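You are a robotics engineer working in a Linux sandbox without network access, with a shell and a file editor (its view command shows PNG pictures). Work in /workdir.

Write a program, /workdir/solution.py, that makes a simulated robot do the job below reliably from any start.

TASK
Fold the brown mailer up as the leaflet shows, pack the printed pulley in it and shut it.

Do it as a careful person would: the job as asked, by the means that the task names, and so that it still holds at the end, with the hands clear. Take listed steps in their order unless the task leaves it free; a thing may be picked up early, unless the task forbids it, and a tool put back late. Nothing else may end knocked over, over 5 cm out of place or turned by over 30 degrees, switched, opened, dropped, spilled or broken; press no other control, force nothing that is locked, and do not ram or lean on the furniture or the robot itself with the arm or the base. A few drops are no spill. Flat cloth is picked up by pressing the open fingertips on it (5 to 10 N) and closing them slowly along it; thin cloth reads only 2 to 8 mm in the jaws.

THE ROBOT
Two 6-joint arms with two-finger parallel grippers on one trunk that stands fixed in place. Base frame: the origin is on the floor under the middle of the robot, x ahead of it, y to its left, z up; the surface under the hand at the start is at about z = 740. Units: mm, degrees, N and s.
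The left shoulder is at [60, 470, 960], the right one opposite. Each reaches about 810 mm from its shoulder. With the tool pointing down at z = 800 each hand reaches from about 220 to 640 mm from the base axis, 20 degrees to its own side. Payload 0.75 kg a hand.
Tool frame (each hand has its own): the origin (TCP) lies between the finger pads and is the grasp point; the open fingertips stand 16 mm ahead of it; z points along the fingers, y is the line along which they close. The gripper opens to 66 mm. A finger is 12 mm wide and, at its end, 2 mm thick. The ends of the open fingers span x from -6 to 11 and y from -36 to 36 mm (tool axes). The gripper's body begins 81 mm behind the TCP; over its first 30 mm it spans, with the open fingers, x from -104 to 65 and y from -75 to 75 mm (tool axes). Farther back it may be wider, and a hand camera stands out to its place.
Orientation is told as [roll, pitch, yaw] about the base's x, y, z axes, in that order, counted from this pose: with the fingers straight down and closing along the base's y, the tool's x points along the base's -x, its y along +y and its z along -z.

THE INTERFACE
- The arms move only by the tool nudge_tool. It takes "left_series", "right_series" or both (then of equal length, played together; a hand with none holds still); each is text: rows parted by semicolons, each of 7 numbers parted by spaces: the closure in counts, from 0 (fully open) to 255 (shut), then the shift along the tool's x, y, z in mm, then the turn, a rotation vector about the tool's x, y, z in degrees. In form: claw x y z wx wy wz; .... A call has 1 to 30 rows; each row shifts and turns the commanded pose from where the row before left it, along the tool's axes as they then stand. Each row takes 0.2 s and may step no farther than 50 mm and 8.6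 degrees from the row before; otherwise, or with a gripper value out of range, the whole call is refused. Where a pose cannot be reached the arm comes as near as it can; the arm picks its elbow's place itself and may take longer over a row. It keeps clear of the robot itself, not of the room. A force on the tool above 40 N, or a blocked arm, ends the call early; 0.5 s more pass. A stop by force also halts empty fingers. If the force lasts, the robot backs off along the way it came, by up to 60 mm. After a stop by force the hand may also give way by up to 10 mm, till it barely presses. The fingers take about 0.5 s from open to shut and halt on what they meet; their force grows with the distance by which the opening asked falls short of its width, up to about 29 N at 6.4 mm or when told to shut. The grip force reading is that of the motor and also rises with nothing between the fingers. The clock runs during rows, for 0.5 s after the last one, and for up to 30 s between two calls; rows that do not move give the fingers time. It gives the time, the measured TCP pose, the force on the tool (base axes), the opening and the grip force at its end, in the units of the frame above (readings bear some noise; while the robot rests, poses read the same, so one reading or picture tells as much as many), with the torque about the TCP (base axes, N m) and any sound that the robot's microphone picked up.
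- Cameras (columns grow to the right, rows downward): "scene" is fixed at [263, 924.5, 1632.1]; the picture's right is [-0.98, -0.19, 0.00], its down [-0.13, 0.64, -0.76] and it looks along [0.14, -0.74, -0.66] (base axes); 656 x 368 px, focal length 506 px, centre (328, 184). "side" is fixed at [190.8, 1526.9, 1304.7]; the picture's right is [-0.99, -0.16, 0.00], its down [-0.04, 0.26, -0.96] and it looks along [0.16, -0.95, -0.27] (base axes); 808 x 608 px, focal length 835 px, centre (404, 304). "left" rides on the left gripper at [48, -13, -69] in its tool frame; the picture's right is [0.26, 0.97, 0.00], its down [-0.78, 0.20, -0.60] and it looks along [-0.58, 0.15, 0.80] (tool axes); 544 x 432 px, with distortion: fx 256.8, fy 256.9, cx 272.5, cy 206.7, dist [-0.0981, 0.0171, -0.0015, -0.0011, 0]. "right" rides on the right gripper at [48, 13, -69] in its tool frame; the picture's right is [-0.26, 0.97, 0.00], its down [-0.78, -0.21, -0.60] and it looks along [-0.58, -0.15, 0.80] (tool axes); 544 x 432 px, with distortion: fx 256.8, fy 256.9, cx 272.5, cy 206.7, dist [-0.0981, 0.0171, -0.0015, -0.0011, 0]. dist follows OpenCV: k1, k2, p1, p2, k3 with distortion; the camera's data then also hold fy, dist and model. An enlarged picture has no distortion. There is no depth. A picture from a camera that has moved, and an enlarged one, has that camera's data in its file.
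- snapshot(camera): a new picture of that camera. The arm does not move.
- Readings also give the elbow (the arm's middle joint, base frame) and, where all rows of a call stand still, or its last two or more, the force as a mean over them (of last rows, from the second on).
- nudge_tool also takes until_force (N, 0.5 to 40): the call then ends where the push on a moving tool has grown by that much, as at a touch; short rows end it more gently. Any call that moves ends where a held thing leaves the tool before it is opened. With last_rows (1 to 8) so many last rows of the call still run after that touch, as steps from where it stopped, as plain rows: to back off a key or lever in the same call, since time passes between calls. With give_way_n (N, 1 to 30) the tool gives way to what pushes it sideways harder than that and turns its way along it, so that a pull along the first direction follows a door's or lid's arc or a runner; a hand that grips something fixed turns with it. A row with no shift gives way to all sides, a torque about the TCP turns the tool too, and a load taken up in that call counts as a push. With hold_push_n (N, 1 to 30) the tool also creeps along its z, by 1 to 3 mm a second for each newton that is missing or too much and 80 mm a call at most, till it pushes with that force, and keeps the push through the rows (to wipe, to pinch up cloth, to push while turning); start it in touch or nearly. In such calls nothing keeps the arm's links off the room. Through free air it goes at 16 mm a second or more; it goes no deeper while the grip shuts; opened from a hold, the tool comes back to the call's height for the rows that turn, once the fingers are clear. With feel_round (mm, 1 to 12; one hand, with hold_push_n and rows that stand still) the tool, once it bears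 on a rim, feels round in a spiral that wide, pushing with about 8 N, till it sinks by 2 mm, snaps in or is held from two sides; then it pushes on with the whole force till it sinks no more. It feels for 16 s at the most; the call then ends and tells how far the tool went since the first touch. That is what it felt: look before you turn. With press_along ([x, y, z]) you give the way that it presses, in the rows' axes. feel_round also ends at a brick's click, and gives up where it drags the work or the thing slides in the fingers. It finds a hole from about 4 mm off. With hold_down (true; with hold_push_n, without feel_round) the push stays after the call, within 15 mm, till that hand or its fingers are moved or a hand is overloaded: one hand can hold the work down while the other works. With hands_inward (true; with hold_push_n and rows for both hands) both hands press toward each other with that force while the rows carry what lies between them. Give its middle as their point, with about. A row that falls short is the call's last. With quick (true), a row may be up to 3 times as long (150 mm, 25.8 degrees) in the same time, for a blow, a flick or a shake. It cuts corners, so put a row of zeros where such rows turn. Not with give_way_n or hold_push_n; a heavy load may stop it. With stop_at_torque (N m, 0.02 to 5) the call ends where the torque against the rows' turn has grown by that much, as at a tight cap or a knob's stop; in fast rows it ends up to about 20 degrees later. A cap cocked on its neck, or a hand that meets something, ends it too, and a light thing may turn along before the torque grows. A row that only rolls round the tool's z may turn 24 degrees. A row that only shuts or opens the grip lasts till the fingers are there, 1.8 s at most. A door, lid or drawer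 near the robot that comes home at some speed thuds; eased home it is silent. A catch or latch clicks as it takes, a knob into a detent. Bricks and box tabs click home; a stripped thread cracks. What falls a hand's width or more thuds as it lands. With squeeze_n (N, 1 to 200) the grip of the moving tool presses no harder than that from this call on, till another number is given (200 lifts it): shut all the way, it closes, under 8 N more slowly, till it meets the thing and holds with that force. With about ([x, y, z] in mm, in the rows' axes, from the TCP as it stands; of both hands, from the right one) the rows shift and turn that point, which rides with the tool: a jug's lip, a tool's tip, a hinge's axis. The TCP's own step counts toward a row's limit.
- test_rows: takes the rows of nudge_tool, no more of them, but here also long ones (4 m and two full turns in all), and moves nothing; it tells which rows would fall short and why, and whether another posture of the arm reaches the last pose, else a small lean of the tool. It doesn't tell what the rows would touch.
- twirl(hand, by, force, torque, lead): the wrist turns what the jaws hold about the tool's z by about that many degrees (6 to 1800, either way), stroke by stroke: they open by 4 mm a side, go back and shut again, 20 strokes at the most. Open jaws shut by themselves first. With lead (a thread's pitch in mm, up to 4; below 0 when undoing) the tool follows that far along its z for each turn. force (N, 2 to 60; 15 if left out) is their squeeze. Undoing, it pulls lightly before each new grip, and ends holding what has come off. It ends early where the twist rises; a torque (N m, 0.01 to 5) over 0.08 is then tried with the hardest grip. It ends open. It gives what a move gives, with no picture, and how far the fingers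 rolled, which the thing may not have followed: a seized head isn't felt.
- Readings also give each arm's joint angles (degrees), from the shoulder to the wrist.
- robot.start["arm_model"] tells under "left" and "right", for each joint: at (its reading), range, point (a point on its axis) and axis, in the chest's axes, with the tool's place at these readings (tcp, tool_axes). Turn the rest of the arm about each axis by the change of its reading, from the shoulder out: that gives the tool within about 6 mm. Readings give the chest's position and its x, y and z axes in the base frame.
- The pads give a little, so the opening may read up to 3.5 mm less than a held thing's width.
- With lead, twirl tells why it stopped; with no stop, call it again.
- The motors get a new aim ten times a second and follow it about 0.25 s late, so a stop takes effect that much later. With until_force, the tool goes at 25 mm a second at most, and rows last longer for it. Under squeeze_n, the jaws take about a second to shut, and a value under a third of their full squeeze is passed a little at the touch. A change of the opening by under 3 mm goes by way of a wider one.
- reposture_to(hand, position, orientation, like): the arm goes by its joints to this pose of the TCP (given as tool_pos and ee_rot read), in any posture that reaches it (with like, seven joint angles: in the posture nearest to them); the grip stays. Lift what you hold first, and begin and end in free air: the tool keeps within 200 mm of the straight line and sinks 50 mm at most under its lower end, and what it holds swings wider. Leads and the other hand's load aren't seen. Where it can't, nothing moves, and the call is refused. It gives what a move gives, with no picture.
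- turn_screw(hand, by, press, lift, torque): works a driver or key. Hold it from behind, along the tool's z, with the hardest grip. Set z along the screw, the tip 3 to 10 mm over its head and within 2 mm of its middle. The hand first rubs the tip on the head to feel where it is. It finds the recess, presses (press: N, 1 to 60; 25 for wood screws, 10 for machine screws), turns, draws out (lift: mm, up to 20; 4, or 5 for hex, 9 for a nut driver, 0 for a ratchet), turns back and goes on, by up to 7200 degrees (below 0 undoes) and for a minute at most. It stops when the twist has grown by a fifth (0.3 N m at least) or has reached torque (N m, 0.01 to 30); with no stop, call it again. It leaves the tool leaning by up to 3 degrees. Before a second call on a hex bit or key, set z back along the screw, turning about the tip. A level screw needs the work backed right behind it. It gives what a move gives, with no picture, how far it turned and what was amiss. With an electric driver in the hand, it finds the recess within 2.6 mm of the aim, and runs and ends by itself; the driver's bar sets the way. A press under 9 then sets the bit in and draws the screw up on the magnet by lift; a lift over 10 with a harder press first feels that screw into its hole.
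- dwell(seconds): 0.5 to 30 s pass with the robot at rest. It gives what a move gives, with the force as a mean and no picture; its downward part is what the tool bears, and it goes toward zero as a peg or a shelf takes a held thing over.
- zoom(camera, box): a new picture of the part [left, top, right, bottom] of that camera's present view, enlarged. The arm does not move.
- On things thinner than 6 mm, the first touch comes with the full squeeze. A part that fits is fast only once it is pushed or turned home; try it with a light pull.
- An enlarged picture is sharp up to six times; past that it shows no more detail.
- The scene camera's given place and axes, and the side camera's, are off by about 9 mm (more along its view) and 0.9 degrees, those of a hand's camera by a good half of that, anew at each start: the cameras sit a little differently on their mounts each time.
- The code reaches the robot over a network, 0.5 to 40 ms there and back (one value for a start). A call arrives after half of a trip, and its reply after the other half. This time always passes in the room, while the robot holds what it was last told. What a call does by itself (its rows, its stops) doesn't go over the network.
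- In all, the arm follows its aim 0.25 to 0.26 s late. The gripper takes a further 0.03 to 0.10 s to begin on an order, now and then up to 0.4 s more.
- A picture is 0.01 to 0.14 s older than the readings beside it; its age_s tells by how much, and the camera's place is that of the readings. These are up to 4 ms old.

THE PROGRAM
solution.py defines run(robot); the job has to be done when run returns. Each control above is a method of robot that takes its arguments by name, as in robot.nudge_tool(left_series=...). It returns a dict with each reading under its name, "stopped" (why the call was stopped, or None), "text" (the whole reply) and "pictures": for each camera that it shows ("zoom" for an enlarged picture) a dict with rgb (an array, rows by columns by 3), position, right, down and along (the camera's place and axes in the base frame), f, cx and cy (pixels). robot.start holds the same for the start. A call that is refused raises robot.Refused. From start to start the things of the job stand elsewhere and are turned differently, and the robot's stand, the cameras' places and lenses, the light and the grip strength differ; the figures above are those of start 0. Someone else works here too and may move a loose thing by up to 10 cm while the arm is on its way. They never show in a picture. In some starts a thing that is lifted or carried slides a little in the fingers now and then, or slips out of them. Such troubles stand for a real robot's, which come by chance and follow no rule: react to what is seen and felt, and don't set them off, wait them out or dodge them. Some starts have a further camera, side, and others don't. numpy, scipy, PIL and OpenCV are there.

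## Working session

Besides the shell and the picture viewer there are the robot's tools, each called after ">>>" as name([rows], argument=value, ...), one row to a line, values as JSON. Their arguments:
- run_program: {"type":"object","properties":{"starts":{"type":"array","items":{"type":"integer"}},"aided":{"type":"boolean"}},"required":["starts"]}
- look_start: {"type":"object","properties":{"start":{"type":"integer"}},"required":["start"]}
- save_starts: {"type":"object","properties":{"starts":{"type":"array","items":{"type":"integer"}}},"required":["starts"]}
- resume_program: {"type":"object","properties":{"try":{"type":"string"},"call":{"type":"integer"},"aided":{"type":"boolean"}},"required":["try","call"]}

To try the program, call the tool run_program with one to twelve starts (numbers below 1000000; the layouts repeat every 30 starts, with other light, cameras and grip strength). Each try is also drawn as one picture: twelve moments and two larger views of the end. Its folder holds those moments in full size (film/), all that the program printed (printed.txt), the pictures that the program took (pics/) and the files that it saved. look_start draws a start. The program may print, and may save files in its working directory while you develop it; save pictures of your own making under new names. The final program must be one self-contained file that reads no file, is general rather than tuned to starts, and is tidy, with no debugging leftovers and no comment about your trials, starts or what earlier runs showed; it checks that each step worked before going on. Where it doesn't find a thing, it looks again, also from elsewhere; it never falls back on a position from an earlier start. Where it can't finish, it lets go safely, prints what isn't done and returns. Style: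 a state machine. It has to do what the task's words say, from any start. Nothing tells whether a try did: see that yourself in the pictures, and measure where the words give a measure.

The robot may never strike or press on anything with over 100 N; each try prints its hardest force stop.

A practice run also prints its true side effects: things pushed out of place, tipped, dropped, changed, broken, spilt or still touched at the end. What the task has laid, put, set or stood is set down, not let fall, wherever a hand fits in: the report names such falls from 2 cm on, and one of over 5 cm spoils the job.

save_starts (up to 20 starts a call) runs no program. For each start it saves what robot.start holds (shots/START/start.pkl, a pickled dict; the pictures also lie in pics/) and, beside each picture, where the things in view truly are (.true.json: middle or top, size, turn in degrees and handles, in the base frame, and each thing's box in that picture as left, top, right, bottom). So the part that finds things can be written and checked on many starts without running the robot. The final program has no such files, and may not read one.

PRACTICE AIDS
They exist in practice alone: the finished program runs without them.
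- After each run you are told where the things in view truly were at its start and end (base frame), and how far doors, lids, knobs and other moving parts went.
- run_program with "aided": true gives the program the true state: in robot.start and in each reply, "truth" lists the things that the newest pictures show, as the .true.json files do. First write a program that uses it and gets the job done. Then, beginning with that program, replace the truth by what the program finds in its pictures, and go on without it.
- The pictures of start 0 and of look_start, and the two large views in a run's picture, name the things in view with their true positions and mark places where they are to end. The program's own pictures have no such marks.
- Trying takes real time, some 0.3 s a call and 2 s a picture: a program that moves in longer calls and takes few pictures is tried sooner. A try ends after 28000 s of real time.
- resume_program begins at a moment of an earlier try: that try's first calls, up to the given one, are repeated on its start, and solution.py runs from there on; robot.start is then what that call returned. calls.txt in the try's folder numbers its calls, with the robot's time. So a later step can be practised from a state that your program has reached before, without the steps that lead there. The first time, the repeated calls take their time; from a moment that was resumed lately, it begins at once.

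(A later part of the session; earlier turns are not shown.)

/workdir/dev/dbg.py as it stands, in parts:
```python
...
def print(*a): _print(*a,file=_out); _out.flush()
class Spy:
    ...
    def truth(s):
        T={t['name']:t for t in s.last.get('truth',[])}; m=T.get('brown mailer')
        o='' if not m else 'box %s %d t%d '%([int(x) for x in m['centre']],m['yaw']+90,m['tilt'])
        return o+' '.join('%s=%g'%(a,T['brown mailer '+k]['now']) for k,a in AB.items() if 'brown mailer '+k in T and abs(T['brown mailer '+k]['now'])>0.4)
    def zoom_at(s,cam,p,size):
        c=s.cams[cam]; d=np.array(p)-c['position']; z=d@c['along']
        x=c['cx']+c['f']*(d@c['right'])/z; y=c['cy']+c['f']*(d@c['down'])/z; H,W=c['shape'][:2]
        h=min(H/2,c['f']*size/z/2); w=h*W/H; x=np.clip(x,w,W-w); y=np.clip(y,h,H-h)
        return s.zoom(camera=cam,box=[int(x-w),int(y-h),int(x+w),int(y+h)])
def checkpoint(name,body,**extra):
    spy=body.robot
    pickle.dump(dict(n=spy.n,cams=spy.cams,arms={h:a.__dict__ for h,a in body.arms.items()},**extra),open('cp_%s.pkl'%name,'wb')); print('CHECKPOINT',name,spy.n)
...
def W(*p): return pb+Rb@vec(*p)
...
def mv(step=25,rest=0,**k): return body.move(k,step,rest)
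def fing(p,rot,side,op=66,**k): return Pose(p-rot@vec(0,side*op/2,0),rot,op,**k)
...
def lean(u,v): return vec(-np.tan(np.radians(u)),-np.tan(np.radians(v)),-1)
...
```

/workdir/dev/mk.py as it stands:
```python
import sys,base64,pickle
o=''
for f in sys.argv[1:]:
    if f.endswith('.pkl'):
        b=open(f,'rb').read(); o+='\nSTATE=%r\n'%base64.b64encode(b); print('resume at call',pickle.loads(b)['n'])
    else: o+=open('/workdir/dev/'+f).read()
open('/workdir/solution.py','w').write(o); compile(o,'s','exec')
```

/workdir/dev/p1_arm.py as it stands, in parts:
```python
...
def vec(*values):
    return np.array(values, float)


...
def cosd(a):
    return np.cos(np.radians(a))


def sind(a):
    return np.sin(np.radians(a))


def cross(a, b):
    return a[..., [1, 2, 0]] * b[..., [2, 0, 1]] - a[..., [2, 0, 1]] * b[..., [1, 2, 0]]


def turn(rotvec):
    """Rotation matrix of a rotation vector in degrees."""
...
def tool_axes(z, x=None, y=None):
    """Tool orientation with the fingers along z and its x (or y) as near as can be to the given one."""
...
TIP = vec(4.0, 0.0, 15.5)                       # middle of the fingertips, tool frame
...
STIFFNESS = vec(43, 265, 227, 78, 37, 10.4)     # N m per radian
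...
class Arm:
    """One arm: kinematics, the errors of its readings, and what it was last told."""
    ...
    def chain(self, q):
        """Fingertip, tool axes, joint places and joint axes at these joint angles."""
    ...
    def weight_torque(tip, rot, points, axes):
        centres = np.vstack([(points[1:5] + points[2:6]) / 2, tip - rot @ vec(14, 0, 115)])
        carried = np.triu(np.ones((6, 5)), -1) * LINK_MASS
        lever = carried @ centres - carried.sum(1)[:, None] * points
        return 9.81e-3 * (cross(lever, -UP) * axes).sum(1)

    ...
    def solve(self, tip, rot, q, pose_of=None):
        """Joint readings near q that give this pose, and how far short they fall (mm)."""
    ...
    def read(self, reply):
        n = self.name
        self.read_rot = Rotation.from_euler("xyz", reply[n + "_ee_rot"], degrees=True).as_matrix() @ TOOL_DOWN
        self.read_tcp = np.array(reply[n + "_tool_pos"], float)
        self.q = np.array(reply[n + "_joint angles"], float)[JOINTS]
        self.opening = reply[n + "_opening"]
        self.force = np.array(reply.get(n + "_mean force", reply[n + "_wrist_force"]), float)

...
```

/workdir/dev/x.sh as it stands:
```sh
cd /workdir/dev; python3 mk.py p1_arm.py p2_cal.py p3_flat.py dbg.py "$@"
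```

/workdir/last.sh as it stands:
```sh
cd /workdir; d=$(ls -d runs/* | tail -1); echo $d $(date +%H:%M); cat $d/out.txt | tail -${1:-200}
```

>>> resume_program(try="010_start1", call=22, aided=true)

```text
start 1: the program ran to its end; ended at 49 s after 18 calls; force stops 0; side effects: po box is still touched; picture: runs/013_start1/film.png
truly, at the start (base frame, mm): brown mailer middle [393.0, 18.0, 741.0], turned -96.0 degrees; printed pulley middle [562.0, 301.0, 756.0], turned 72.0 degrees; brown mailer inside top [397.0, 17.0, 743.0], turned -96.0 degrees; brown mailer right front ear middle [304.0, -83.0, 741.0], turned to -0.0 degrees (shut 90.0, open 0.0); brown mailer right outer wall middle [382.0, -97.0, 741.0], turned to -0.0 degrees (shut 90.0, open 0.0); brown mailer right wall top middle [379.0, -127.0, 741.0], turned to 0.0 degrees (shut 90.0, open 0.0); brown mailer right inner wall middle [376.0, -156.0, 741.0], turned to 0.0 degrees (shut 90.0, open 0.0); brown mailer front wall middle [313.0, 25.0, 741.0], turned to 0.0 degrees (shut 90.0, open 0.0); brown mailer right back ear middle [461.0, -98.0, 741.0], turned to 0.0 degrees (shut 90.0, open 0.0); brown mailer back wall middle [473.0, 10.0, 741.0], turned to -0.0 degrees (shut 90.0, open 0.0); brown mailer left inner wall middle [410.0, 191.0, 741.0], turned to 0.0 degrees (shut 90.0, open 0.0); brown mailer left wall top middle [407.0, 162.0, 741.0], turned to 0.0 degrees (shut 90.0, open 0.0); brown mailer left front ear middle [325.0, 133.0, 741.0], turned to -0.0 degrees (shut 90.0, open 0.0); brown mailer left outer wall middle [404.0, 132.0, 741.0], turned to -0.0 degrees (shut 90.0, open 0.0); brown mailer right lid wing middle [543.0, -94.0, 741.0], turned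 to 0.0 degrees (shut 90.0, open 0.0); brown mailer lid middle [552.0, 2.0, 741.0], turned to -0.0 degrees (shut 90.0, open 0.0)
truly, at the end (base frame, mm): brown mailer middle [393.0, 17.0, 741.0], turned -96.0 degrees; printed pulley middle [562.0, 301.0, 756.0], turned 72.0 degrees; brown mailer inside top [397.0, 17.0, 743.0], turned -96.0 degrees; brown mailer front wall middle [313.0, 25.0, 741.0], turned to 0.0 degrees (shut 90.0, open 0.0); brown mailer right front ear middle [304.0, -83.0, 743.0], turned to 3.6 degrees (shut 90.0, open 0.0); brown mailer back wall middle [473.0, 9.0, 742.0], turned to -0.0 degrees (shut 90.0, open 0.0); brown mailer left outer wall middle [404.0, 132.0, 742.0], turned to 0.0 degrees (shut 90.0, open 0.0); brown mailer right outer wall middle [382.0, -97.0, 742.0], turned to 0.0 degrees (shut 90.0, open 0.0); brown mailer left front ear middle [325.0, 133.0, 742.0], turned to 0.0 degrees (shut 90.0, open 0.0); brown mailer right wall top middle [379.0, -127.0, 742.0], turned to -0.0 degrees (shut 90.0, open 0.0); brown mailer left back ear middle [482.0, 117.0, 742.0], turned to 0.0 degrees (shut 90.0, open 0.0); brown mailer left wall top middle [407.0, 161.0, 742.0], turned to -0.0 degrees (shut 90.0, open 0.0); brown mailer right inner wall middle [376.0, -156.0, 742.0], turned to -0.0 degrees (shut 90.0, open 0.0); brown mailer right back ear middle [462.0, -98.0, 742.0], turned to -0.0 degrees (shut 90.0, open 0.0); brown mailer left inner wall middle [410.0, 190.0, 742.0], turned to -0.0 degrees (shut 90.0, open 0.0); brown mailer lid middle [552.0, 2.0, 742.0], turned to -0.0 degrees (shut 90.0, open 0.0)
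truly, parts that move: brown mailer right front ear turns from 90 (shut) to 0 (open) degrees: -0 at the start, -0 to 17.9 on the way, 3.6 at the end; brown mailer right outer wall turns from 90 (shut) to 0 (open) degrees: -0 at the start, -0 to -0 on the way, 0 at the end; brown mailer right wall top turns from 90 (shut) to 0 (open) degrees: 0 at the start, 0 to 0 on the way, -0 at the end; brown mailer right inner wall turns from 90 (shut) to 0 (open) degrees: 0 at the start, 0 to 0 on the way, -0 at the end; brown mailer front wall turns from 90 (shut) to 0 (open) degrees: 0 at the start, 0 to 0.2 on the way, 0 at the end; brown mailer right back ear turns from 90 (shut) to 0 (open) degrees: 0 at the start, 0 to 0 on the way, -0 at the end; brown mailer back wall turns from 90 (shut) to 0 (open) degrees: -0 at the start, -0 to -0 on the way, -0 at the end; brown mailer left inner wall turns from 90 (shut) to 0 (open) degrees: 0 at the start, 0 to 0 on the way, -0 at the end
```

```bash
sh /workdir/last.sh
```

```text
runs/013_start1 15:15
free #24 [ -74.4 -145.7   24.7] felt [ 0.2  1.  -0.3] box [393, 18, 742] -6 t0 
free #25 [ -73.5 -144.4    6.7] felt [-0.   0.1 -8.4] box [393, 17, 741] -5 t0 
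[ -1.4   1.6 -23.7] [-3.   6.  24.1]
CHECKPOINT hold 25
near #26 [ -75.7 -138.7    2.7] felt [ 0.4  0.6 -1.2] box [393, 17, 741] -5 t0 
in #27 [ -75.1 -136.8    1.3] felt [ 0.2  1.5 -1.3] box [393, 17, 741] -5 t0 
in #28 [ -74.6 -135.7    1.9] felt [ 0.8  4.2 -1.9] box [393, 17, 741] -5 t0 
5 #29 [ -75.3 -135.9    2. ] felt [0.7 3.8 2.8] box [393, 17, 741] -5 t0 rfe=0.8
10 #30 [ -74.4 -136.2    3.4] felt [0.  2.7 1.7] box [393, 17, 741] -5 t0 rfe=2.1
15 #31 [ -74.7 -136.2    6.6] felt [0.2 3.1 0.4] box [393, 17, 741] -6 t0 rfe=6.4
20 #32 [ -74.5 -135.2   10.6] felt [ 0.5  3.8 -2.2] box [393, 17, 741] -6 t0 rfe=10
25 #33 [ -74.8 -134.5   14.1] felt [ 0.5  3.9 -2.1] box [393, 17, 741] -6 t0 rfe=14.6
30 #34 [ -74.5 -134.1   16.6] felt [ 0.4  4.  -1.7] box [393, 17, 741] -6 t0 rfe=17.9
40 #35 [ -76.2 -117.5   29.4] felt [ 0.8  1.3 -7.8] box [393, 17, 741] -6 t0 rfe=3.6
50 #36 [ -75.7 -112.    34.8] felt [ 0.9  1.6 -8.5] box [393, 17, 741] -6 t0 rfe=3.6
60 #37 [ -74.5 -105.4   40.6] felt [-0.2  0.2  3. ] box [393, 17, 741] -6 t0 rfe=3.6
70 #38 [-75.3 -98.7  43.4] felt [ 0.4  0.8 -5.5] box [393, 17, 741] -6 t0 rfe=3.6
CHECKPOINT up 38
CHECKPOINT end 40
```

```bash
cd /workdir/dev; cat > an.py <<'E'
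import sys,pickle
exec(open('/workdir/dev/p1_arm.py').read())
np.set_printoptions(suppress=True,linewidth=200,precision=2)
def load(run,cp='end'):
    S=pickle.load(open('/workdir/runs/%s/cp_%s.pkl'%(run,cp),'rb')); arms={}
    for h,d in S['arms'].items(): a=Arm.__new__(Arm); a.__dict__.update(d); arms[h]=a
    return S,arms,pickle.load(open('/workdir/runs/%s/log.pkl'%run,'rb'))
def torques(a,r):
    a.read(r); at,rot,pts,ax=a.chain(a.q); tcp=at-rot@TIP
    F=np.array(r[a.name+'_wrist_force']); T=np.array(r[a.name+'_torque'])
    return -(cross(ax,tcp-pts)@F/1000+ax@T), cross(ax,at-pts)/1000
E
cat > t.py <<'E'
from an import *
S,arms,log=load('013_start1'); a=arms['right']
for n,name,k,r in log:
    if name=='nudge_tool':
        t,J=torques(a,r); print(n,t)
print(J); print(np.linalg.inv(J.T@np.diag(1/STIFFNESS)@J)/1000); print(J.T@np.diag(1/STIFFNESS)@J*1000)
S,arms,log=load('012_start1'); a=arms['right']
T=np.array([torques(a,r)[0] for n,name,k,r in log if name=='nudge_tool' and n>85])
print(np.percentile(T,[2,20,50,80,98],axis=0))
E
python3 t.py
```

```text
23 [ 0.08 -0.26  1.28 -0.11  0.78 -0.02]
24 [-0.38  0.26 -1.29  0.07 -0.78  0.  ]
25 [-0.09  0.98  0.83 -0.13  0.16 -0.02]
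26 [-0.18  0.33 -1.28  0.08 -0.72 -0.  ]
27 [ 0.55 -0.07 -2.25  0.34 -1.07  0.01]
28 [ 1.21  0.92 -4.59  0.71 -2.58 -0.11]
29 [ 1.04 -2.78 -3.65  0.69 -1.21  0.03]
30 [ 1.59 -2.91 -3.38  0.75 -0.9   0.01]
31 [ 1.5  -2.89 -3.42  0.78 -0.93  0.05]
32 [ 1.25 -2.47 -3.6   0.71 -1.21 -0.01]
33 [ 1.66 -2.46 -3.56  0.78 -1.15  0.  ]
34 [ 1.33 -2.87 -4.45  0.77 -1.62 -0.05]
35 [ 0.4  -1.27 -0.7   0.25 -0.    0.08]
36 [ 0.59 -1.54 -1.08  0.27 -0.12  0.02]
37 [-0.21 -0.57 -1.85  0.17 -0.93  0.03]
38 [ 0.03 -0.09 -1.6   0.13 -0.9  -0.01]
[[-0.42  0.25  0.  ]
 [-0.1  -0.13 -0.49]
 [-0.23 -0.31 -0.29]
 [-0.08  0.1   0.04]
 [-0.17 -0.13 -0.04]
 [ 0.    0.    0.  ]]
[[ 0.33  0.33 -0.36]
 [ 0.33  0.81 -0.66]
 [-0.36 -0.66  1.32]]
[[ 5.3  -1.65  0.62]
 [-1.65  2.57  0.83]
 [ 0.62  0.83  1.34]]
[[-0.62 -1.57 -1.39 -0.29 -0.51 -0.1 ]
 [-0.24 -1.21 -0.88 -0.19 -0.27 -0.02]
 [ 0.07 -0.17 -0.12  0.06 -0.04  0.02]
 [ 0.43  0.56  0.59  0.26  0.52  0.05]
 [ 0.73  1.04  0.98  0.35  0.65  0.09]]
```

```bash
cd /workdir/dev; cat > t.py <<'E'
from an import *
D=[];T=[];G=[]
for run in ('011_start1','012_start1','013_start1'):
    S,arms,_=load('010_start1','hold'); log=load(run)[2]
    for n,name,k,r in log:
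        if name!='nudge_tool': continue
        if r['stopped']: break
        for h,a in arms.items():
            if h+'_series' not in k: continue
            p,R=a.command
            for row in k[h+'_series'].split(';'):
                x=np.array(row.split(),float); p=p+R@x[1:4]; R=R@turn(x[4:])
            a.command=(p,R); t,J=torques(a,r)
            qc=a.solve(p+R@TIP,R,a.q,a.chain)[0]
            qr=a.solve(a.read_tcp+a.read_rot@TIP,a.read_rot,a.q,a.chain)[0]
            D.append(qc-qr);T.append(t);G.append(a.weight_torque(*a.chain(a.q)))
D,T,G=map(np.array,(D,T,G))
for j in range(6):
    A=np.c_[T[:,j],G[:,j]] if 0<j<5 else T[:,j:j+1]
    c=np.linalg.lstsq(A,D[:,j],rcond=None)[0]; print(j,'K',57.3/c[0],'sag',c[1:],'res',(A@c-D[:,j]).std(),'range',T[:,j].min(),T[:,j].max())
E
python3 t.py
```

```text
0 K 82.44373148356931 sag [] res 0.30333016141426355 range -0.7439873436068836 1.9248542113526657
1 K 162.27778269739574 sag [-0.13] res 0.4734073165340137 range -2.911842766844941 10.995113393291454
2 K 196.92670295776188 sag [-0.07] res 0.2054643921630746 range -4.613011339792809 3.919951877863188
3 K 775.7636008232203 sag [-0.08] res 0.3563315736077905 range -1.193154073586217 0.8066533299954141
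4 K 162.85866357402313 sag [-0.2] res 0.24793080141936868 range -3.3128590670797857 1.0478479981887394
5 K 34.587476617585864 sag [] res 0.4325009381016234 range -0.42724277189972365 0.08204522095379795
```

```bash
cd /workdir/dev; cat >> t.py <<'E'
for i in list(range(0,13,2))+list(range(14,62,3))+list(range(len(D)-19,len(D))): print(i,D[i],T[i],G[i,1:5])
E
python3 t.py | tail -42
```

```text
0 [ 0.21 -0.61 -0.07 -0.24  0.02 -0.27] [ 0.16  0.59  0.64 -0.01  0.21 -0.1 ] [10.25  4.14  0.09  0.14]
2 [ 0.22  0.   -0.12 -0.29 -0.36  0.69] [ 0.05  3.24  0.5   0.09 -0.84  0.07] [10.33  3.98  0.09  0.14]
4 [ 0.04 -0.76 -0.69 -0.2  -0.08 -0.13] [ 0.61 -0.15 -0.89  0.03 -0.64 -0.08] [10.42  4.04  0.09  0.15]
6 [-0.2  -1.51 -0.49 -0.13 -0.6   0.11] [-0.02 -1.35 -1.4  -0.16 -0.51 -0.07] [10.69  4.19  0.09  0.17]
8 [-0.17 -1.97 -0.45 -0.08 -0.01 -0.02] [-0.28 -0.76  0.44 -0.08  0.6  -0.03] [10.69  4.19  0.09  0.17]
10 [ 0.22 -2.15 -0.53  0.05 -0.15 -0.07] [-0.02 -0.96 -0.19 -0.03  0.22  0.  ] [10.69  4.19  0.08  0.16]
12 [ 0.1  -1.96 -0.6  -0.32 -0.35  0.16] [ 0.08 -1.88 -1.22 -0.09 -0.21 -0.04] [10.7   4.22  0.08  0.15]
14 [-0.31 -0.44  0.32  0.2   0.53 -0.41] [ 0.16  0.64  0.54 -0.09 -0.11  0.02] [ 7.37  2.36 -0.16 -0.57]
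17 [ 1.03 -0.19 -1.28 -0.11 -0.23  0.64] [ 0.8   3.21 -3.5   0.76 -0.76  0.01] [ 7.58  2.07 -0.14 -0.61]
20 [-0.4  -1.68  0.29 -0.16  0.34 -0.2 ] [ 0.24 -1.06  0.3  -0.2   0.46 -0.09] [ 7.48  2.17 -0.15 -0.59]
23 [ 0.52 -2.01  0.02 -0.25  0.3   0.49] [ 1.36 -1.59 -0.44 -0.07  0.93  0.04] [ 7.65  2.23 -0.15 -0.58]
26 [ 0.76 -0.18 -1.31 -0.22 -0.24  1.05] [ 0.97  2.49 -3.66  0.81 -0.44  0.08] [ 7.69  2.18 -0.14 -0.6 ]
29 [ 0.26 -0.52 -0.37  0.36  0.09 -0.51] [-0.14  0.13 -0.53  0.14 -0.11 -0.02] [ 7.63  2.15 -0.14 -0.6 ]
32 [-0.18 -1.62  0.55  0.76  0.3  -1.22] [ 0.36 -0.58  0.75 -0.33  0.33 -0.12] [ 7.49  2.2  -0.15 -0.59]
35 [ 0.23 -1.61  0.22  0.21 -0.01  0.24] [ 0.27 -0.94  0.47 -0.15  0.34  0.01] [ 7.65  2.33 -0.15 -0.58]
38 [ 0.27 -0.41 -0.43 -0.26 -0.1   0.26] [-0.24  0.25 -0.33 -0.05 -0.32 -0.02] [ 8.73  3.43 -0.07  0.16]
41 [ 1.19  0.01 -1.65 -0.18 -1.22  0.36] [ 1.42  2.33 -4.43  0.71 -3.31 -0.18] [ 8.96  3.46 -0.07  0.15]
44 [ 0.67 -0.56 -0.75  0.11 -0.94  0.05] [ 0.7   1.56 -2.39  0.36 -1.84 -0.07] [ 8.87  3.43 -0.06  0.15]
47 [-0.39 -1.99  0.2   0.15  0.03 -0.5 ] [ 0.32 -0.62  1.22 -0.02  0.83 -0.04] [ 8.76  3.47 -0.06  0.17]
50 [ 0.2  -2.14 -0.51 -0.12 -0.17  0.28] [-0.26 -1.92 -1.34  0.09 -0.3   0.03] [ 9.03  3.58 -0.06  0.17]
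53 [ 0.39 -0.69 -0.87 -0.19 -0.22  0.42] [ 0.13 -0.29 -2.25  0.2  -1.19 -0.01] [ 9.03  3.5  -0.06  0.16]
56 [ 0.23 -0.65 -0.59 -0.08 -0.02  0.3 ] [-0.21 -0.56 -1.82  0.12 -0.9   0.03] [ 8.89  3.47 -0.06  0.17]
59 [-0.41 -1.92  0.03 -0.04  0.04 -0.27] [ 0.05 -0.38  1.28 -0.09  0.78 -0.02] [ 8.74  3.47 -0.06  0.17]
64 [ 0.12 -1.98 -0.12 -0.31  0.35  0.43] [ 0.65 -0.28  1.43 -0.1   1.05  0.05] [10.52  4.09 -0.35  0.04]
65 [-0.37 -1.74 -0.08  0.21  0.2  -0.3 ] [ 0.08 -0.26  1.28 -0.11  0.78 -0.02] [ 8.3   3.52 -0.08  0.21]
66 [ 0.09 -0.24 -0.53  0.82 -0.02 -0.67] [ 0.    0.35  0.06 -0.01 -0.11 -0.01] [ 9.81  3.64 -0.29 -0.14]
67 [-0.15 -0.62 -0.6   0.4  -0.17 -0.53] [-0.38  0.26 -1.29  0.07 -0.78  0.  ] [ 8.44  3.53 -0.1   0.19]
68 [ 0.18  1.83  0.79 -0.97 -1.16 -0.7 ] [ 0.42 11.    3.92 -1.19 -1.93 -0.43] [ 9.85  3.57 -0.29 -0.17]
69 [-0.07 -0.46 -0.09 -0.32  0.09  0.26] [-0.09  0.98  0.83 -0.13  0.16 -0.02] [ 8.54  3.37 -0.09  0.18]
70 [ 0.28 -0.58 -0.61 -0.12 -0.13  0.42] [-0.18  0.33 -1.28  0.08 -0.72 -0.  ] [ 8.66  3.37 -0.09  0.18]
71 [ 0.62 -0.55 -0.99 -0.14 -0.28  0.67] [ 0.55 -0.07 -2.25  0.34 -1.07  0.01] [ 8.74  3.38 -0.09  0.18]
72 [ 1.04 -0.28 -1.49  0.2  -0.84  0.39] [ 1.21  0.92 -4.59  0.71 -2.58 -0.11] [ 8.79  3.41 -0.09  0.17]
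73 [ 1.   -2.03 -1.15  0.39 -1.06  0.59] [ 1.04 -2.78 -3.65  0.69 -1.21  0.03] [ 8.81  3.42 -0.09  0.17]
74 [ 1.06 -2.36 -1.28  0.06 -0.61  0.82] [ 1.59 -2.91 -3.38  0.75 -0.9   0.01] [ 8.8   3.43 -0.09  0.17]
75 [ 1.12 -2.31 -1.41 -0.11 -0.57  0.83] [ 1.5  -2.89 -3.42  0.78 -0.93  0.05] [ 8.79  3.46 -0.09  0.17]
76 [ 1.22 -2.36 -1.37 -0.1  -0.83  0.74] [ 1.25 -2.47 -3.6   0.71 -1.21 -0.01] [ 8.79  3.5  -0.1   0.17]
77 [ 1.27 -2.2  -1.51 -0.12 -0.83  0.7 ] [ 1.66 -2.46 -3.56  0.78 -1.15  0.  ] [ 8.79  3.53 -0.1   0.17]
78 [ 1.35 -2.23 -1.58 -0.2  -0.87  0.73] [ 1.33 -2.87 -4.45  0.77 -1.62 -0.05] [ 8.79  3.56 -0.1   0.17]
79 [ 0.37 -1.9  -0.93 -0.73  0.03  0.94] [ 0.4  -1.27 -0.7   0.25 -0.    0.08] [ 8.9   3.74 -0.1   0.2 ]
80 [ 0.45 -1.91 -0.76 -0.67 -0.1   0.81] [ 0.59 -1.54 -1.08  0.27 -0.12  0.02] [ 8.98  3.82 -0.1   0.21]
81 [ 0.3  -0.7  -0.58  0.19 -0.2  -0.18] [-0.21 -0.57 -1.85  0.17 -0.93  0.03] [ 9.08  3.9  -0.1   0.22]
82 [ 0.39 -0.61 -0.85 -0.49  0.05  0.62] [ 0.03 -0.09 -1.6   0.13 -0.9  -0.01] [ 9.17  3.96 -0.1   0.22]
```

```bash
cd /workdir/dev; cat > e9.py <<'E'
def exp():
    OP=66
    Rr=Rb@tool_axes(lean(0,-20),x=[-1,0,0]); s=-np.sign((Rb.T@Rr)[1,1])
    def F(v,z,push=(0,0,0),tilt=20,op=66): return fing(W(-76,v,z),Rb@tool_axes(lean(0,-tilt),x=[-1,0,0]),s,op,push=Rb@vec(*push))
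    def at(): t,r=R.pose; return Rb.T@(t+r@vec(0,s*R.opening/2,0)-pb)
    def rp(t): print(t,'#%d'%spy.n,at(),'felt',Rb.T@R.felt,spy.truth())
    mv(right=[F(-146,2.5),F(-140,2.5),F(-134,2.5)],step=3)
    mv(right=[F(-136,1.5,(0,4,0)),F(-136,1.5,(0,8,0))],step=2); rp('in')
    def arc(r,a,o=0,fr=0,ft=0,**k): return F(-85-r*cosd(a)-o*sind(a),max(2.5*(o>0),1.5+r*sind(a)-o*cosd(a)),(0,fr*cosd(a)+ft*sind(a),-fr*sind(a)+ft*cosd(a)),**k)
    for a in (10,20,30,40): mv(right=arc(51,a,0,8,1.5),step=3); rp(a)
    mv(right=[arc(51,40),arc(62,35),F(-146,5)],step=8); rp('rel')
    checkpoint('up',body,place=place)
    tl=lambda a: float(np.interp(a,[0,60,130,180],[40,40,10,0]))
    for A in (60,90,120,150,170,180):
        mv(right=[F(-146,5,tilt=40,op=0),F(-138,4,tilt=40,op=0)]+[arc(42,a,3.5,tilt=tl(a),op=0) for a in range(10,A+1,10)],step=8); rp(A)
        if A==180: spy.zoom_at('scene',W(-76,-80,30),150); checkpoint('over',body,place=place)
        mv(right=[arc(45,a,3.5,tilt=tl(a),op=0) for a in range(A,29,-20)]+[arc(60,8,tilt=40,op=0)],step=12); rp('rel')
    for t in (3,20):
        mv(right=[arc(42,a,3.5,tilt=tl(a),op=0) for a in range(40,A+1,10)],step=8); rp(A); spy.dwell(seconds=t)
        mv(right=[arc(45,a,3.5,tilt=tl(a),op=0) for a in range(A,29,-20)]+[arc(60,8,tilt=40,op=0)],step=12); rp('rel %d'%t)
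    spy.dwell(seconds=20); rp('20s')
    spy.zoom_at('scene',W(-76,-80,30),150)
E
sh x.sh e9.py ../runs/013_start1/cp_hold.pkl
```

```text
resume at call 25
```

>>> resume_program(try="013_start1", call=25, aided=true)

```text
start 1: the program ran to its end; ended at 150 s after 28 calls; force stops 1, the hardest at 40 N; side effects: po box right front ear is still touched; picture: runs/014_start1/film.png
truly, at the start (base frame, mm): brown mailer middle [393.0, 18.0, 741.0], turned -96.0 degrees; printed pulley middle [562.0, 301.0, 756.0], turned 72.0 degrees; brown mailer inside top [397.0, 17.0, 743.0], turned -96.0 degrees; brown mailer right front ear middle [304.0, -83.0, 741.0], turned to -0.0 degrees (shut 90.0, open 0.0); brown mailer right outer wall middle [382.0, -97.0, 741.0], turned to -0.0 degrees (shut 90.0, open 0.0); brown mailer right wall top middle [379.0, -127.0, 741.0], turned to 0.0 degrees (shut 90.0, open 0.0); brown mailer right inner wall middle [376.0, -156.0, 741.0], turned to 0.0 degrees (shut 90.0, open 0.0); brown mailer front wall middle [313.0, 25.0, 741.0], turned to 0.0 degrees (shut 90.0, open 0.0); brown mailer right back ear middle [461.0, -98.0, 741.0], turned to 0.0 degrees (shut 90.0, open 0.0); brown mailer back wall middle [473.0, 10.0, 741.0], turned to -0.0 degrees (shut 90.0, open 0.0); brown mailer left inner wall middle [410.0, 191.0, 741.0], turned to 0.0 degrees (shut 90.0, open 0.0); brown mailer left wall top middle [407.0, 162.0, 741.0], turned to 0.0 degrees (shut 90.0, open 0.0); brown mailer left front ear middle [325.0, 133.0, 741.0], turned to -0.0 degrees (shut 90.0, open 0.0); brown mailer left outer wall middle [404.0, 132.0, 741.0], turned to -0.0 degrees (shut 90.0, open 0.0); brown mailer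 right lid wing middle [543.0, -94.0, 741.0], turned to 0.0 degrees (shut 90.0, open 0.0); brown mailer lid middle [552.0, 2.0, 741.0], turned to -0.0 degrees (shut 90.0, open 0.0)
truly, at the end (base frame, mm): brown mailer middle [370.0, -2.0, 742.0], turned -93.0 degrees; printed pulley middle [562.0, 301.0, 756.0], turned 72.0 degrees; brown mailer inside top [374.0, -2.0, 743.0], turned -93.0 degrees; brown mailer right front ear middle [285.0, -101.0, 755.0], turned to 34.7 degrees (shut 90.0, open 0.0); brown mailer right outer wall middle [363.0, -116.0, 742.0], turned to 0.3 degrees (shut 90.0, open 0.0); brown mailer right wall top middle [361.0, -146.0, 742.0], turned to -0.1 degrees (shut 90.0, open 0.0); brown mailer right inner wall middle [359.0, -175.0, 742.0], turned to -0.0 degrees (shut 90.0, open 0.0); brown mailer back wall middle [451.0, -6.0, 742.0], turned to -0.1 degrees (shut 90.0, open 0.0); brown mailer left outer wall middle [377.0, 113.0, 742.0], turned to 0.5 degrees (shut 90.0, open 0.0); brown mailer front wall middle [290.0, 3.0, 742.0], turned to 0.1 degrees (shut 90.0, open 0.0); brown mailer left back ear middle [456.0, 102.0, 742.0], turned to 1.3 degrees (shut 90.0, open 0.0); brown mailer left front ear middle [298.0, 112.0, 742.0], turned to 1.2 degrees (shut 90.0, open 0.0); brown mailer left wall top middle [379.0, 143.0, 742.0], turned to 0.3 degrees (shut 90.0, open 0.0); brown mailer right back ear middle [442.0, -115.0, 742.0], turned to 0.6 degrees (shut 90.0, open 0.0); brown mailer left inner wall middle [381.0, 172.0, 743.0], turned to 0.2 degrees (shut 90.0, open 0.0); brown mailer lid middle [529.0, -11.0, 742.0], turned to 0.2 degrees (shut 90.0, open 0.0)
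truly, parts that move: brown mailer right front ear turns from 90 (shut) to 0 (open) degrees: -0 at the start, -0 to 104.6 on the way, 34.7 at the end; brown mailer right outer wall turns from 90 (shut) to 0 (open) degrees: -0 at the start, -0 to 0.5 on the way, 0.3 at the end; brown mailer right wall top turns from 90 (shut) to 0 (open) degrees: 0 at the start, -0.1 to 0 on the way, -0.1 at the end; brown mailer right inner wall turns from 90 (shut) to 0 (open) degrees: 0 at the start, 0 to 0 on the way, -0 at the end; brown mailer front wall turns from 90 (shut) to 0 (open) degrees: 0 at the start, 0 to 1 on the way, 0.1 at the end; brown mailer right back ear turns from 90 (shut) to 0 (open) degrees: 0 at the start, 0 to 0.6 on the way, 0.6 at the end; brown mailer back wall turns from 90 (shut) to 0 (open) degrees: -0 at the start, -0.1 to -0 on the way, -0.1 at the end; brown mailer left inner wall turns from 90 (shut) to 0 (open) degrees: 0 at the start, 0 to 0.2 on the way, 0.2 at the end
```

```bash
sh /workdir/last.sh
```

```text
runs/014_start1 15:22
in #27 [ -74.5 -136.2    1.5] felt [ 0.   8.6 -1.3] box [393, 17, 741] -5 t0 
10 #28 [ -75.  -136.1    7.3] felt [-1.4  6.  10. ] box [393, 17, 741] -6 t0 rfe=7
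20 #29 [ -74.8 -133.9   16.4] felt [-2.2  3.9  8. ] box [393, 17, 741] -6 t0 rfe=17.3
30 #30 [ -75.  -130.6   24.6] felt [-1.7  4.8  3.4] box [393, 17, 741] -6 t0 rfe=27.6
40 #31 [ -74.9 -120.6   38. ] felt [-1.3  3.9 -0.6] box [393, 17, 741] -6 t0 rfe=46.9
rel #32 [ -75.5 -145.6    5.3] felt [-0.9 -1.4  9.5] box [393, 17, 741] -6 t0 rfe=20.1
CHECKPOINT up 32
60 #33 [ -75.7 -115.3   29.9] felt [ 5.5 12.2 -3.5] box [390, 12, 741] -5 t0 F=0.5 rfe=52.5 lo=0.5
rel #34 [ -78.3 -129.6   19. ] felt [-2.1 -8.4  0.5] box [387, 8, 741] -5 t0 lfe=0.5 rfe=33.7 lo=0.6
90 #35 [ -75.6 -101.5   35.3] felt [ 0.6  3.9 -7.8] box [389, 10, 741] -5 t0 F=1 lfe=0.5 rfe=79.2 lo=0.6
move stopped: stopped in row 9 (left hand): the force on the tool passed its limit at 40 N (the readings are from after the stop); the commanded pose is now the measured one
rel #36 [ -78.5 -125.8   23.1] felt [0. 0. 0.] box [385, 7, 741] -6 t0 lfe=0.6 rfe=41.2 lo=0.7
120 #37 [-73.3 -70.5  36. ] felt [-1.5 -1.  15.8] box [396, 40, 742] -7 t0 F=0.5 lfe=0.6 rfe=77.4 rbe=0.5
rel #38 [ -76.4 -134.1   17.5] felt [ 4.5  4.6 -0.2] box [382, 6, 742] -4 t0 lfe=1.3 rfe=32.1 lbe=1.3 rbe=0.5 lw=1.4
150 #39 [-72.1 -47.7  37.2] felt [ 0.8  3.5 -5.7] box [396, 58, 742] -6 t0 lfe=1.1 rfe=85.5 lbe=1.4 rbe=0.6 lo=0.6 rw=0.5
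rel #40 [ -76.  -135.5   17.6] felt [ 5.   6.1 -1.7] box [380, 6, 742] -4 t0 lfe=1.3 rfe=31.2 lbe=1.3 rbe=0.6 lw=1.4
170 #41 [-70.2 -35.   35.6] felt [  1.3   4.5 -16.7] box [395, 59, 742] -6 t0 lfe=1.2 rfe=104.6 lbe=1.3 rbe=0.6 lo=0.5 rw=0.5
rel #42 [ -76.2 -134.    18.1] felt [ 8.7 12.2 -2.6] box [377, 6, 742] -4 t0 lfe=1.2 rfe=33.2 lbe=1.3 rbe=0.6 lw=1.4
180 #43 [-70.4 -31.   34.3] felt [  1.1   3.3 -21.5] box [394, 64, 742] -6 t0 lfe=1.2 rfe=104.2 lbe=1.3 rbe=0.6 lo=0.5 ro=0.5 rw=0.5
CHECKPOINT over 44
rel #45 [ -76.7 -137.5   18.2] felt [ 3.4  3.6 -1. ] box [374, 2, 742] -3 t0 lfe=1.3 rfe=34.9 lbe=1.4 rbe=0.6 lo=0.7
180 #46 [-69.4 -34.1  34.7] felt [  0.5   2.9 -19.3] box [393, 64, 742] -6 t0 lfe=1.2 rfe=98.6 lbe=1.3 rbe=0.6 rw=0.5
rel 3 #48 [ -76.  -136.8   19.3] felt [ 8.8 13.9 -7. ] box [371, 1, 742] -3 t0 lfe=1.3 rfe=36.5 lbe=1.4 rbe=0.6 lo=0.7
180 #49 [-70.4 -34.4  34.7] felt [  0.5   2.6 -18.6] box [390, 63, 742] -6 t0 lfe=1.2 rfe=100 lbe=1.3 rbe=0.6 lo=0.5 rw=0.5
rel 20 #51 [ -76.3 -137.4   19.2] felt [ 5.   6.9 -3.1] box [370, 0, 742] -3 t0 lfe=1.3 rfe=37.2 lbe=1.3 rbe=0.6 lo=0.5
20s #52 [ -76.3 -137.4   19.2] felt [ 5.   6.9 -3.1] box [370, -2, 742] -3 t0 lfe=1.2 rfe=34.7 lbe=1.3 rbe=0.6 lo=0.5
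CHECKPOINT end 53
```

```bash
cd /workdir/dev; python3 - <<'E'
s=open('e9.py').read().split('\n')
s=[l for l in s if not any(k in l for k in ("F(-146,2.5)","rp('in')","(10,20,30,40)","arc(62,35)"))]
s='\n'.join(s).replace("checkpoint('up',body,place=place)","mv(right=F(-150,8,tilt=40,op=0),rest=4)")
open('e9.py','w').write(s)
E
sh x.sh e9.py ../runs/014_start1/cp_up.pkl
```

```text
resume at call 32
```

>>> resume_program(try="014_start1", call=32, aided=true)

```text
start 1: the program ran to its end; ended at 150 s after 23 calls; force stops 0; side effects: po box is still touched; po box right front ear is still touched; picture: runs/015_start1/film.png
truly, at the start (base frame, mm): brown mailer middle [393.0, 18.0, 741.0], turned -96.0 degrees; printed pulley middle [562.0, 301.0, 756.0], turned 72.0 degrees; brown mailer inside top [397.0, 17.0, 743.0], turned -96.0 degrees; brown mailer right front ear middle [304.0, -83.0, 741.0], turned to -0.0 degrees (shut 90.0, open 0.0); brown mailer right outer wall middle [382.0, -97.0, 741.0], turned to -0.0 degrees (shut 90.0, open 0.0); brown mailer right wall top middle [379.0, -127.0, 741.0], turned to 0.0 degrees (shut 90.0, open 0.0); brown mailer right inner wall middle [376.0, -156.0, 741.0], turned to 0.0 degrees (shut 90.0, open 0.0); brown mailer front wall middle [313.0, 25.0, 741.0], turned to 0.0 degrees (shut 90.0, open 0.0); brown mailer right back ear middle [461.0, -98.0, 741.0], turned to 0.0 degrees (shut 90.0, open 0.0); brown mailer back wall middle [473.0, 10.0, 741.0], turned to -0.0 degrees (shut 90.0, open 0.0); brown mailer left inner wall middle [410.0, 191.0, 741.0], turned to 0.0 degrees (shut 90.0, open 0.0); brown mailer left wall top middle [407.0, 162.0, 741.0], turned to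 0.0 degrees (shut 90.0, open 0.0); brown mailer left front ear middle [325.0, 133.0, 741.0], turned to -0.0 degrees (shut 90.0, open 0.0); brown mailer left outer wall middle [404.0, 132.0, 741.0], turned to -0.0 degrees (shut 90.0, open 0.0); brown mailer right lid wing middle [543.0, -94.0, 741.0], turned to 0.0 degrees (shut 90.0, open 0.0); brown mailer lid middle [552.0, 2.0, 741.0], turned to -0.0 degrees (shut 90.0, open 0.0)
truly, at the end (base frame, mm): brown mailer middle [388.0, 3.0, 741.0], turned -95.0 degrees; printed pulley middle [562.0, 301.0, 756.0], turned 72.0 degrees; brown mailer inside top [392.0, 3.0, 743.0], turned -95.0 degrees; brown mailer right front ear middle [301.0, -98.0, 743.0], turned to 3.1 degrees (shut 90.0, open 0.0); brown mailer right wall top middle [377.0, -141.0, 742.0], turned to -0.1 degrees (shut 90.0, open 0.0); brown mailer front wall middle [308.0, 10.0, 741.0], turned to 0.0 degrees (shut 90.0, open 0.0); brown mailer right outer wall middle [379.0, -111.0, 742.0], turned to 0.0 degrees (shut 90.0, open 0.0); brown mailer right inner wall middle [375.0, -170.0, 742.0], turned to -0.0 degrees (shut 90.0, open 0.0); brown mailer left outer wall middle [397.0, 118.0, 742.0], turned to 0.0 degrees (shut 90.0, open 0.0); brown mailer back wall middle [469.0, -3.0, 741.0], turned to -0.0 degrees (shut 90.0, open 0.0); brown mailer left front ear middle [318.0, 118.0, 742.0], turned to 0.6 degrees (shut 90.0, open 0.0); brown mailer left wall top middle [400.0, 148.0, 742.0], turned to -0.1 degrees (shut 90.0, open 0.0); brown mailer left back ear middle [476.0, 105.0, 742.0], turned to 0.5 degrees (shut 90.0, open 0.0); brown mailer left inner wall middle [402.0, 177.0, 742.0], turned to -0.0 degrees (shut 90.0, open 0.0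); brown mailer right back ear middle [459.0, -111.0, 742.0], turned to 0.0 degrees (shut 90.0, open 0.0); brown mailer lid middle [547.0, -9.0, 741.0], turned to 0.0 degrees (shut 90.0, open 0.0)
truly, parts that move: brown mailer right front ear turns from 90 (shut) to 0 (open) degrees: -0 at the start, -0 to 135.5 on the way, 3.1 at the end; brown mailer right outer wall turns from 90 (shut) to 0 (open) degrees: -0 at the start, -0 to 0.8 on the way, 0 at the end; brown mailer right wall top turns from 90 (shut) to 0 (open) degrees: 0 at the start, -0.1 to 0 on the way, -0.1 at the end; brown mailer right inner wall turns from 90 (shut) to 0 (open) degrees: 0 at the start, 0 to 0 on the way, -0 at the end; brown mailer front wall turns from 90 (shut) to 0 (open) degrees: 0 at the start, 0 to 2.3 on the way, 0 at the end; brown mailer right back ear turns from 90 (shut) to 0 (open) degrees: 0 at the start, 0 to 0 on the way, 0 at the end; brown mailer back wall turns from 90 (shut) to 0 (open) degrees: -0 at the start, -0 to 0.1 on the way, -0 at the end; brown mailer left inner wall turns from 90 (shut) to 0 (open) degrees: 0 at the start, 0 to 0 on the way, -0 at the end
```

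```bash
sh /workdir/last.sh
```

```text
runs/015_start1 15:25
60 #34 [ -76.  -118.2   28.3] felt [ 4.8 11.5 -4.2] box [387, 11, 741] -4 t0 F=0.5 rfe=53.1 ro=0.8
rel #35 [ -77.1 -129.9   19.2] felt [-10.9 -23.9   6.7] box [386, 8, 741] -4 t0 rfe=34.3 ro=0.7
90 #36 [ -74.7 -101.7   34.6] felt [ 1.1  5.5 -9.8] box [389, 11, 741] -5 t0 F=2.3 rfe=77.2 lo=0.6 ro=0.5
rel #37 [ -79.3 -128.9   19.1] felt [ -6.4 -17.1   4.6] box [385, 6, 741] -6 t0 lfe=0.5 rfe=36.3 lo=0.7 ro=0.5
120 #38 [-74.8 -85.1  33.4] felt [0.7 4.7 2.5] box [390, 10, 741] -7 t0 F=1.5 lfe=0.5 rfe=104.1 lo=1
rel #39 [ -79.7 -128.6   19.9] felt [ -4.  -12.5   2.1] box [385, 4, 741] -7 t0 lfe=0.7 rfe=36.5 lbe=0.6 lo=0.9
150 #40 [-74.8 -71.   25.1] felt [1.2 5.5 0.1] box [389, 9, 741] -7 t0 lfe=0.7 rfe=135.5 lbe=0.6 lo=0.9
rel #41 [ -74.7 -130.7   19.3] felt [ -6.9 -15.4   2.8] box [389, 7, 741] -7 t0 lfe=0.7 rfe=32.1 lbe=0.6 lo=0.8
170 #42 [-76.5 -42.6  15.1] felt [ 0.2  0.1 -2.6] box [390, 9, 741] -7 t0 lfe=0.7 rfe=117.2 lbe=0.6 lo=0.8
move stopped: stopped in row 1 (right hand): the held thing left the tool; the commanded pose is now the measured one
rel #43 [-75.9 -42.   14.6] felt [0. 0. 0.] box [390, 9, 742] -7 t0 lfe=0.7 rfe=80.8 lbe=0.6 lo=0.8
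180 #45 [-76.7 -44.9   5.3] felt [-0.4 -0.8  2. ] box [388, 3, 742] -5 t0 lfe=0.7 rfe=29.1 lbe=0.6
CHECKPOINT over 46
rel #47 [ -78.1 -147.1    8.8] felt [ 2.3  4.5 -3.5] box [388, 3, 742] -5 t0 lfe=0.7 rfe=6.4 lbe=0.6
180 #48 [-77.1 -45.    4.8] felt [0.1 0.3 1.8] box [388, 3, 742] -5 t0 lfe=0.7 rfe=29.1 lbe=0.6
rel 3 #50 [ -77.3 -146.2    9.9] felt [ 2.1  4.2 -3.4] box [388, 3, 742] -5 t0 lfe=0.7 rfe=6.7 lbe=0.6
180 #51 [-76.4 -45.    5.3] felt [-0.4 -0.7  2.5] box [388, 3, 742] -5 t0 lfe=0.7 rfe=29.1 lbe=0.6
rel 20 #53 [ -77.5 -146.1    9.2] felt [ 7.2 12.5 -4.3] box [388, 3, 741] -5 t0 lfe=0.7 rfe=6.4 lbe=0.6
20s #54 [ -77.5 -146.1    9.2] felt [ 7.2 12.5 -4.3] box [388, 3, 741] -5 t0 lfe=0.6 rfe=3.1 lbe=0.5
CHECKPOINT end 55
```

```bash
cd /workdir/dev; python3 - <<'E'
s=open('e9.py').read()
s=s.replace("mv(right=F(-150,8,tilt=40,op=0),rest=4)","mv(right=[F(-170,30),F(-170,30,tilt=40,op=0)],rest=4)")
s=s.replace("for A in (60,90,120,150,170,180):","for A in (60,90,90,120,120,150,150,170,180):")
open('e9.py','w').write(s)
E
sh x.sh e9.py ../runs/014_start1/cp_up.pkl
```

```text
resume at call 32
```

>>> resume_program(try="014_start1", call=32, aided=true)

```text
start 1: the program ran to its end; ended at 172 s after 28 calls; force stops 0; side effects: po box is still touched; picture: runs/016_start1/film.png
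truly, at the start (base frame, mm): brown mailer middle [393.0, 18.0, 741.0], turned -96.0 degrees; printed pulley middle [562.0, 301.0, 756.0], turned 72.0 degrees; brown mailer inside top [397.0, 17.0, 743.0], turned -96.0 degrees; brown mailer right front ear middle [304.0, -83.0, 741.0], turned to -0.0 degrees (shut 90.0, open 0.0); brown mailer right outer wall middle [382.0, -97.0, 741.0], turned to -0.0 degrees (shut 90.0, open 0.0); brown mailer right wall top middle [379.0, -127.0, 741.0], turned to 0.0 degrees (shut 90.0, open 0.0); brown mailer right inner wall middle [376.0, -156.0, 741.0], turned to 0.0 degrees (shut 90.0, open 0.0); brown mailer front wall middle [313.0, 25.0, 741.0], turned to 0.0 degrees (shut 90.0, open 0.0); brown mailer right back ear middle [461.0, -98.0, 741.0], turned to 0.0 degrees (shut 90.0, open 0.0); brown mailer back wall middle [473.0, 10.0, 741.0], turned to -0.0 degrees (shut 90.0, open 0.0); brown mailer left inner wall middle [410.0, 191.0, 741.0], turned to 0.0 degrees (shut 90.0, open 0.0); brown mailer left wall top middle [407.0, 162.0, 741.0], turned to 0.0 degrees (shut 90.0, open 0.0); brown mailer left front ear middle [325.0, 133.0, 741.0], turned to -0.0 degrees (shut 90.0, open 0.0); brown mailer left outer wall middle [404.0, 132.0, 741.0], turned to -0.0 degrees (shut 90.0, open 0.0); brown mailer right lid wing middle [543.0, -94.0, 741.0], turned to 0.0 degrees (shut 90.0, open 0.0); brown mailer lid middle [552.0, 2.0, 741.0], turned to -0.0 degrees (shut 90.0, open 0.0)
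truly, at the end (base frame, mm): brown mailer middle [394.0, 16.0, 741.0], turned -96.0 degrees; printed pulley middle [562.0, 301.0, 756.0], turned 72.0 degrees; brown mailer inside top [398.0, 16.0, 743.0], turned -96.0 degrees; brown mailer front wall middle [314.0, 24.0, 741.0], turned to 0.0 degrees (shut 90.0, open 0.0); brown mailer right front ear middle [307.0, -55.0, 764.0], turned to 103.7 degrees (shut 90.0, open 0.0); brown mailer right wall top middle [380.0, -128.0, 742.0], turned to -0.0 degrees (shut 90.0, open 0.0); brown mailer right inner wall middle [377.0, -157.0, 742.0], turned to -0.0 degrees (shut 90.0, open 0.0); brown mailer right outer wall middle [383.0, -98.0, 742.0], turned to 0.0 degrees (shut 90.0, open 0.0); brown mailer back wall middle [474.0, 8.0, 742.0], turned to -0.0 degrees (shut 90.0, open 0.0); brown mailer left outer wall middle [405.0, 131.0, 742.0], turned to 0.1 degrees (shut 90.0, open 0.0); brown mailer left front ear middle [326.0, 132.0, 742.0], turned to 0.0 degrees (shut 90.0, open 0.0); brown mailer left back ear middle [483.0, 116.0, 742.0], turned to 0.0 degrees (shut 90.0, open 0.0); brown mailer left wall top middle [408.0, 160.0, 742.0], turned to -0.0 degrees (shut 90.0, open 0.0); brown mailer right back ear middle [462.0, -99.0, 742.0], turned to -0.0 degrees (shut 90.0, open 0.0); brown mailer left inner wall middle [411.0, 190.0, 742.0], turned to -0.0 degrees (shut 90.0, open 0.0); brown mailer lid middle [553.0, 1.0, 742.0], turned to 0.0 degrees (shut 90.0, open 0.0)
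truly, parts that move: brown mailer right front ear turns from 90 (shut) to 0 (open) degrees: -0 at the start, -0 to 172 on the way, 103.7 at the end; brown mailer right outer wall turns from 90 (shut) to 0 (open) degrees: -0 at the start, -0 to -0 on the way, 0 at the end; brown mailer right wall top turns from 90 (shut) to 0 (open) degrees: 0 at the start, 0 to 0 on the way, -0 at the end; brown mailer right inner wall turns from 90 (shut) to 0 (open) degrees: 0 at the start, 0 to 0 on the way, -0 at the end; brown mailer front wall turns from 90 (shut) to 0 (open) degrees: 0 at the start, 0 to 0.6 on the way, 0 at the end; brown mailer right back ear turns from 90 (shut) to 0 (open) degrees: 0 at the start, 0 to 0 on the way, -0 at the end; brown mailer back wall turns from 90 (shut) to 0 (open) degrees: -0 at the start, -0 to -0 on the way, -0 at the end; brown mailer left inner wall turns from 90 (shut) to 0 (open) degrees: 0 at the start, 0 to 0 on the way, -0 at the end
```

```bash
sh /workdir/last.sh
```

```text
runs/016_start1 15:30
60 #34 [ -75.2 -109.9   34.9] felt [-0.9 -0.7 -3.5] box [393, 17, 741] -6 t0 F=0.6 rfe=61.8
rel #35 [ -76.2 -144.1   10.3] felt [ 2.1  4.1 -4.2] box [393, 17, 741] -6 t0 rfe=28.5
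90 #36 [-76.  -87.8  44.2] felt [  1.4   2.6 -15.3] box [393, 17, 741] -6 t0 F=0.5 rfe=92
rel #37 [ -75.6 -144.    10.2] felt [10.1 18.2 -8.9] box [393, 17, 741] -6 t0 rfe=45
90 #38 [-75.3 -88.   44.3] felt [  0.7   1.1 -14.9] box [393, 17, 741] -6 t0 rfe=92
rel #39 [ -75.9 -144.2    9.5] felt [ 6.8 12.3 -6.9] box [393, 17, 741] -6 t0 rfe=47.2
120 #40 [-74.7 -67.3  40.1] felt [-0.4 -0.3  2.1] box [393, 17, 741] -6 t0 rfe=120.9
rel #41 [ -76.3 -143.8   10.3] felt [ 0.4  0.8 -2. ] box [393, 17, 741] -6 t0 rfe=61.3
120 #42 [-75.7 -66.8  40.6] felt [-0.3 -0.6  1.2] box [393, 17, 741] -6 t0 rfe=120.9
rel #43 [ -76.3 -144.6    9.7] felt [ 3.7  7.2 -6.3] box [393, 17, 741] -6 t0 rfe=64.5
150 #44 [-74.7 -51.   27. ] felt [0.  0.9 0.2] box [394, 17, 741] -6 t0 rfe=147.9
rel #45 [ -76.4 -144.5   10.4] felt [ 9.  16.3 -8.7] box [394, 17, 741] -6 t0 rfe=75.7
150 #46 [-74.8 -50.7  27.5] felt [-0.4 -0.2  0.6] box [394, 17, 741] -6 t0 rfe=147.5
rel #47 [ -75.9 -143.9    9.4] felt [ 0.4  1.1 -2.8] box [394, 17, 741] -6 t0 rfe=79.3
170 #48 [-74.4 -44.8  15.1] felt [-0.5 -0.2  0.2] box [394, 17, 741] -6 t0 rfe=165.1
rel #49 [ -75.8 -143.1   10. ] felt [ 5.2  9.2 -5.3] box [394, 16, 741] -6 t0 rfe=87.1
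180 #50 [-73.8 -42.8  10.3] felt [ 0.2  1.2 -4.8] box [394, 16, 741] -6 t0 rfe=172
CHECKPOINT over 51
rel #52 [ -74.4 -144.    11. ] felt [ 8.8 16.1 -8.2] box [394, 16, 741] -6 t0 rfe=93.3
180 #53 [-74.3 -42.4   9.8] felt [ 0.   0.7 -3.3] box [394, 16, 741] -6 t0 rfe=172
rel 3 #55 [ -75.4 -144.3   11. ] felt [10.2 18.3 -8.5] box [394, 16, 741] -6 t0 rfe=101.5
180 #56 [-74.2 -42.9   9.8] felt [ 0.2  0.9 -4.7] box [394, 16, 741] -6 t0 rfe=172
rel 20 #58 [ -74.5 -144.    11.8] felt [ 7.8 14.1 -6.3] box [394, 16, 741] -6 t0 rfe=103.7
20s #59 [ -74.5 -144.    11.8] felt [ 7.8 14.1 -6.3] box [394, 16, 741] -6 t0 rfe=103.7
CHECKPOINT end 60
```

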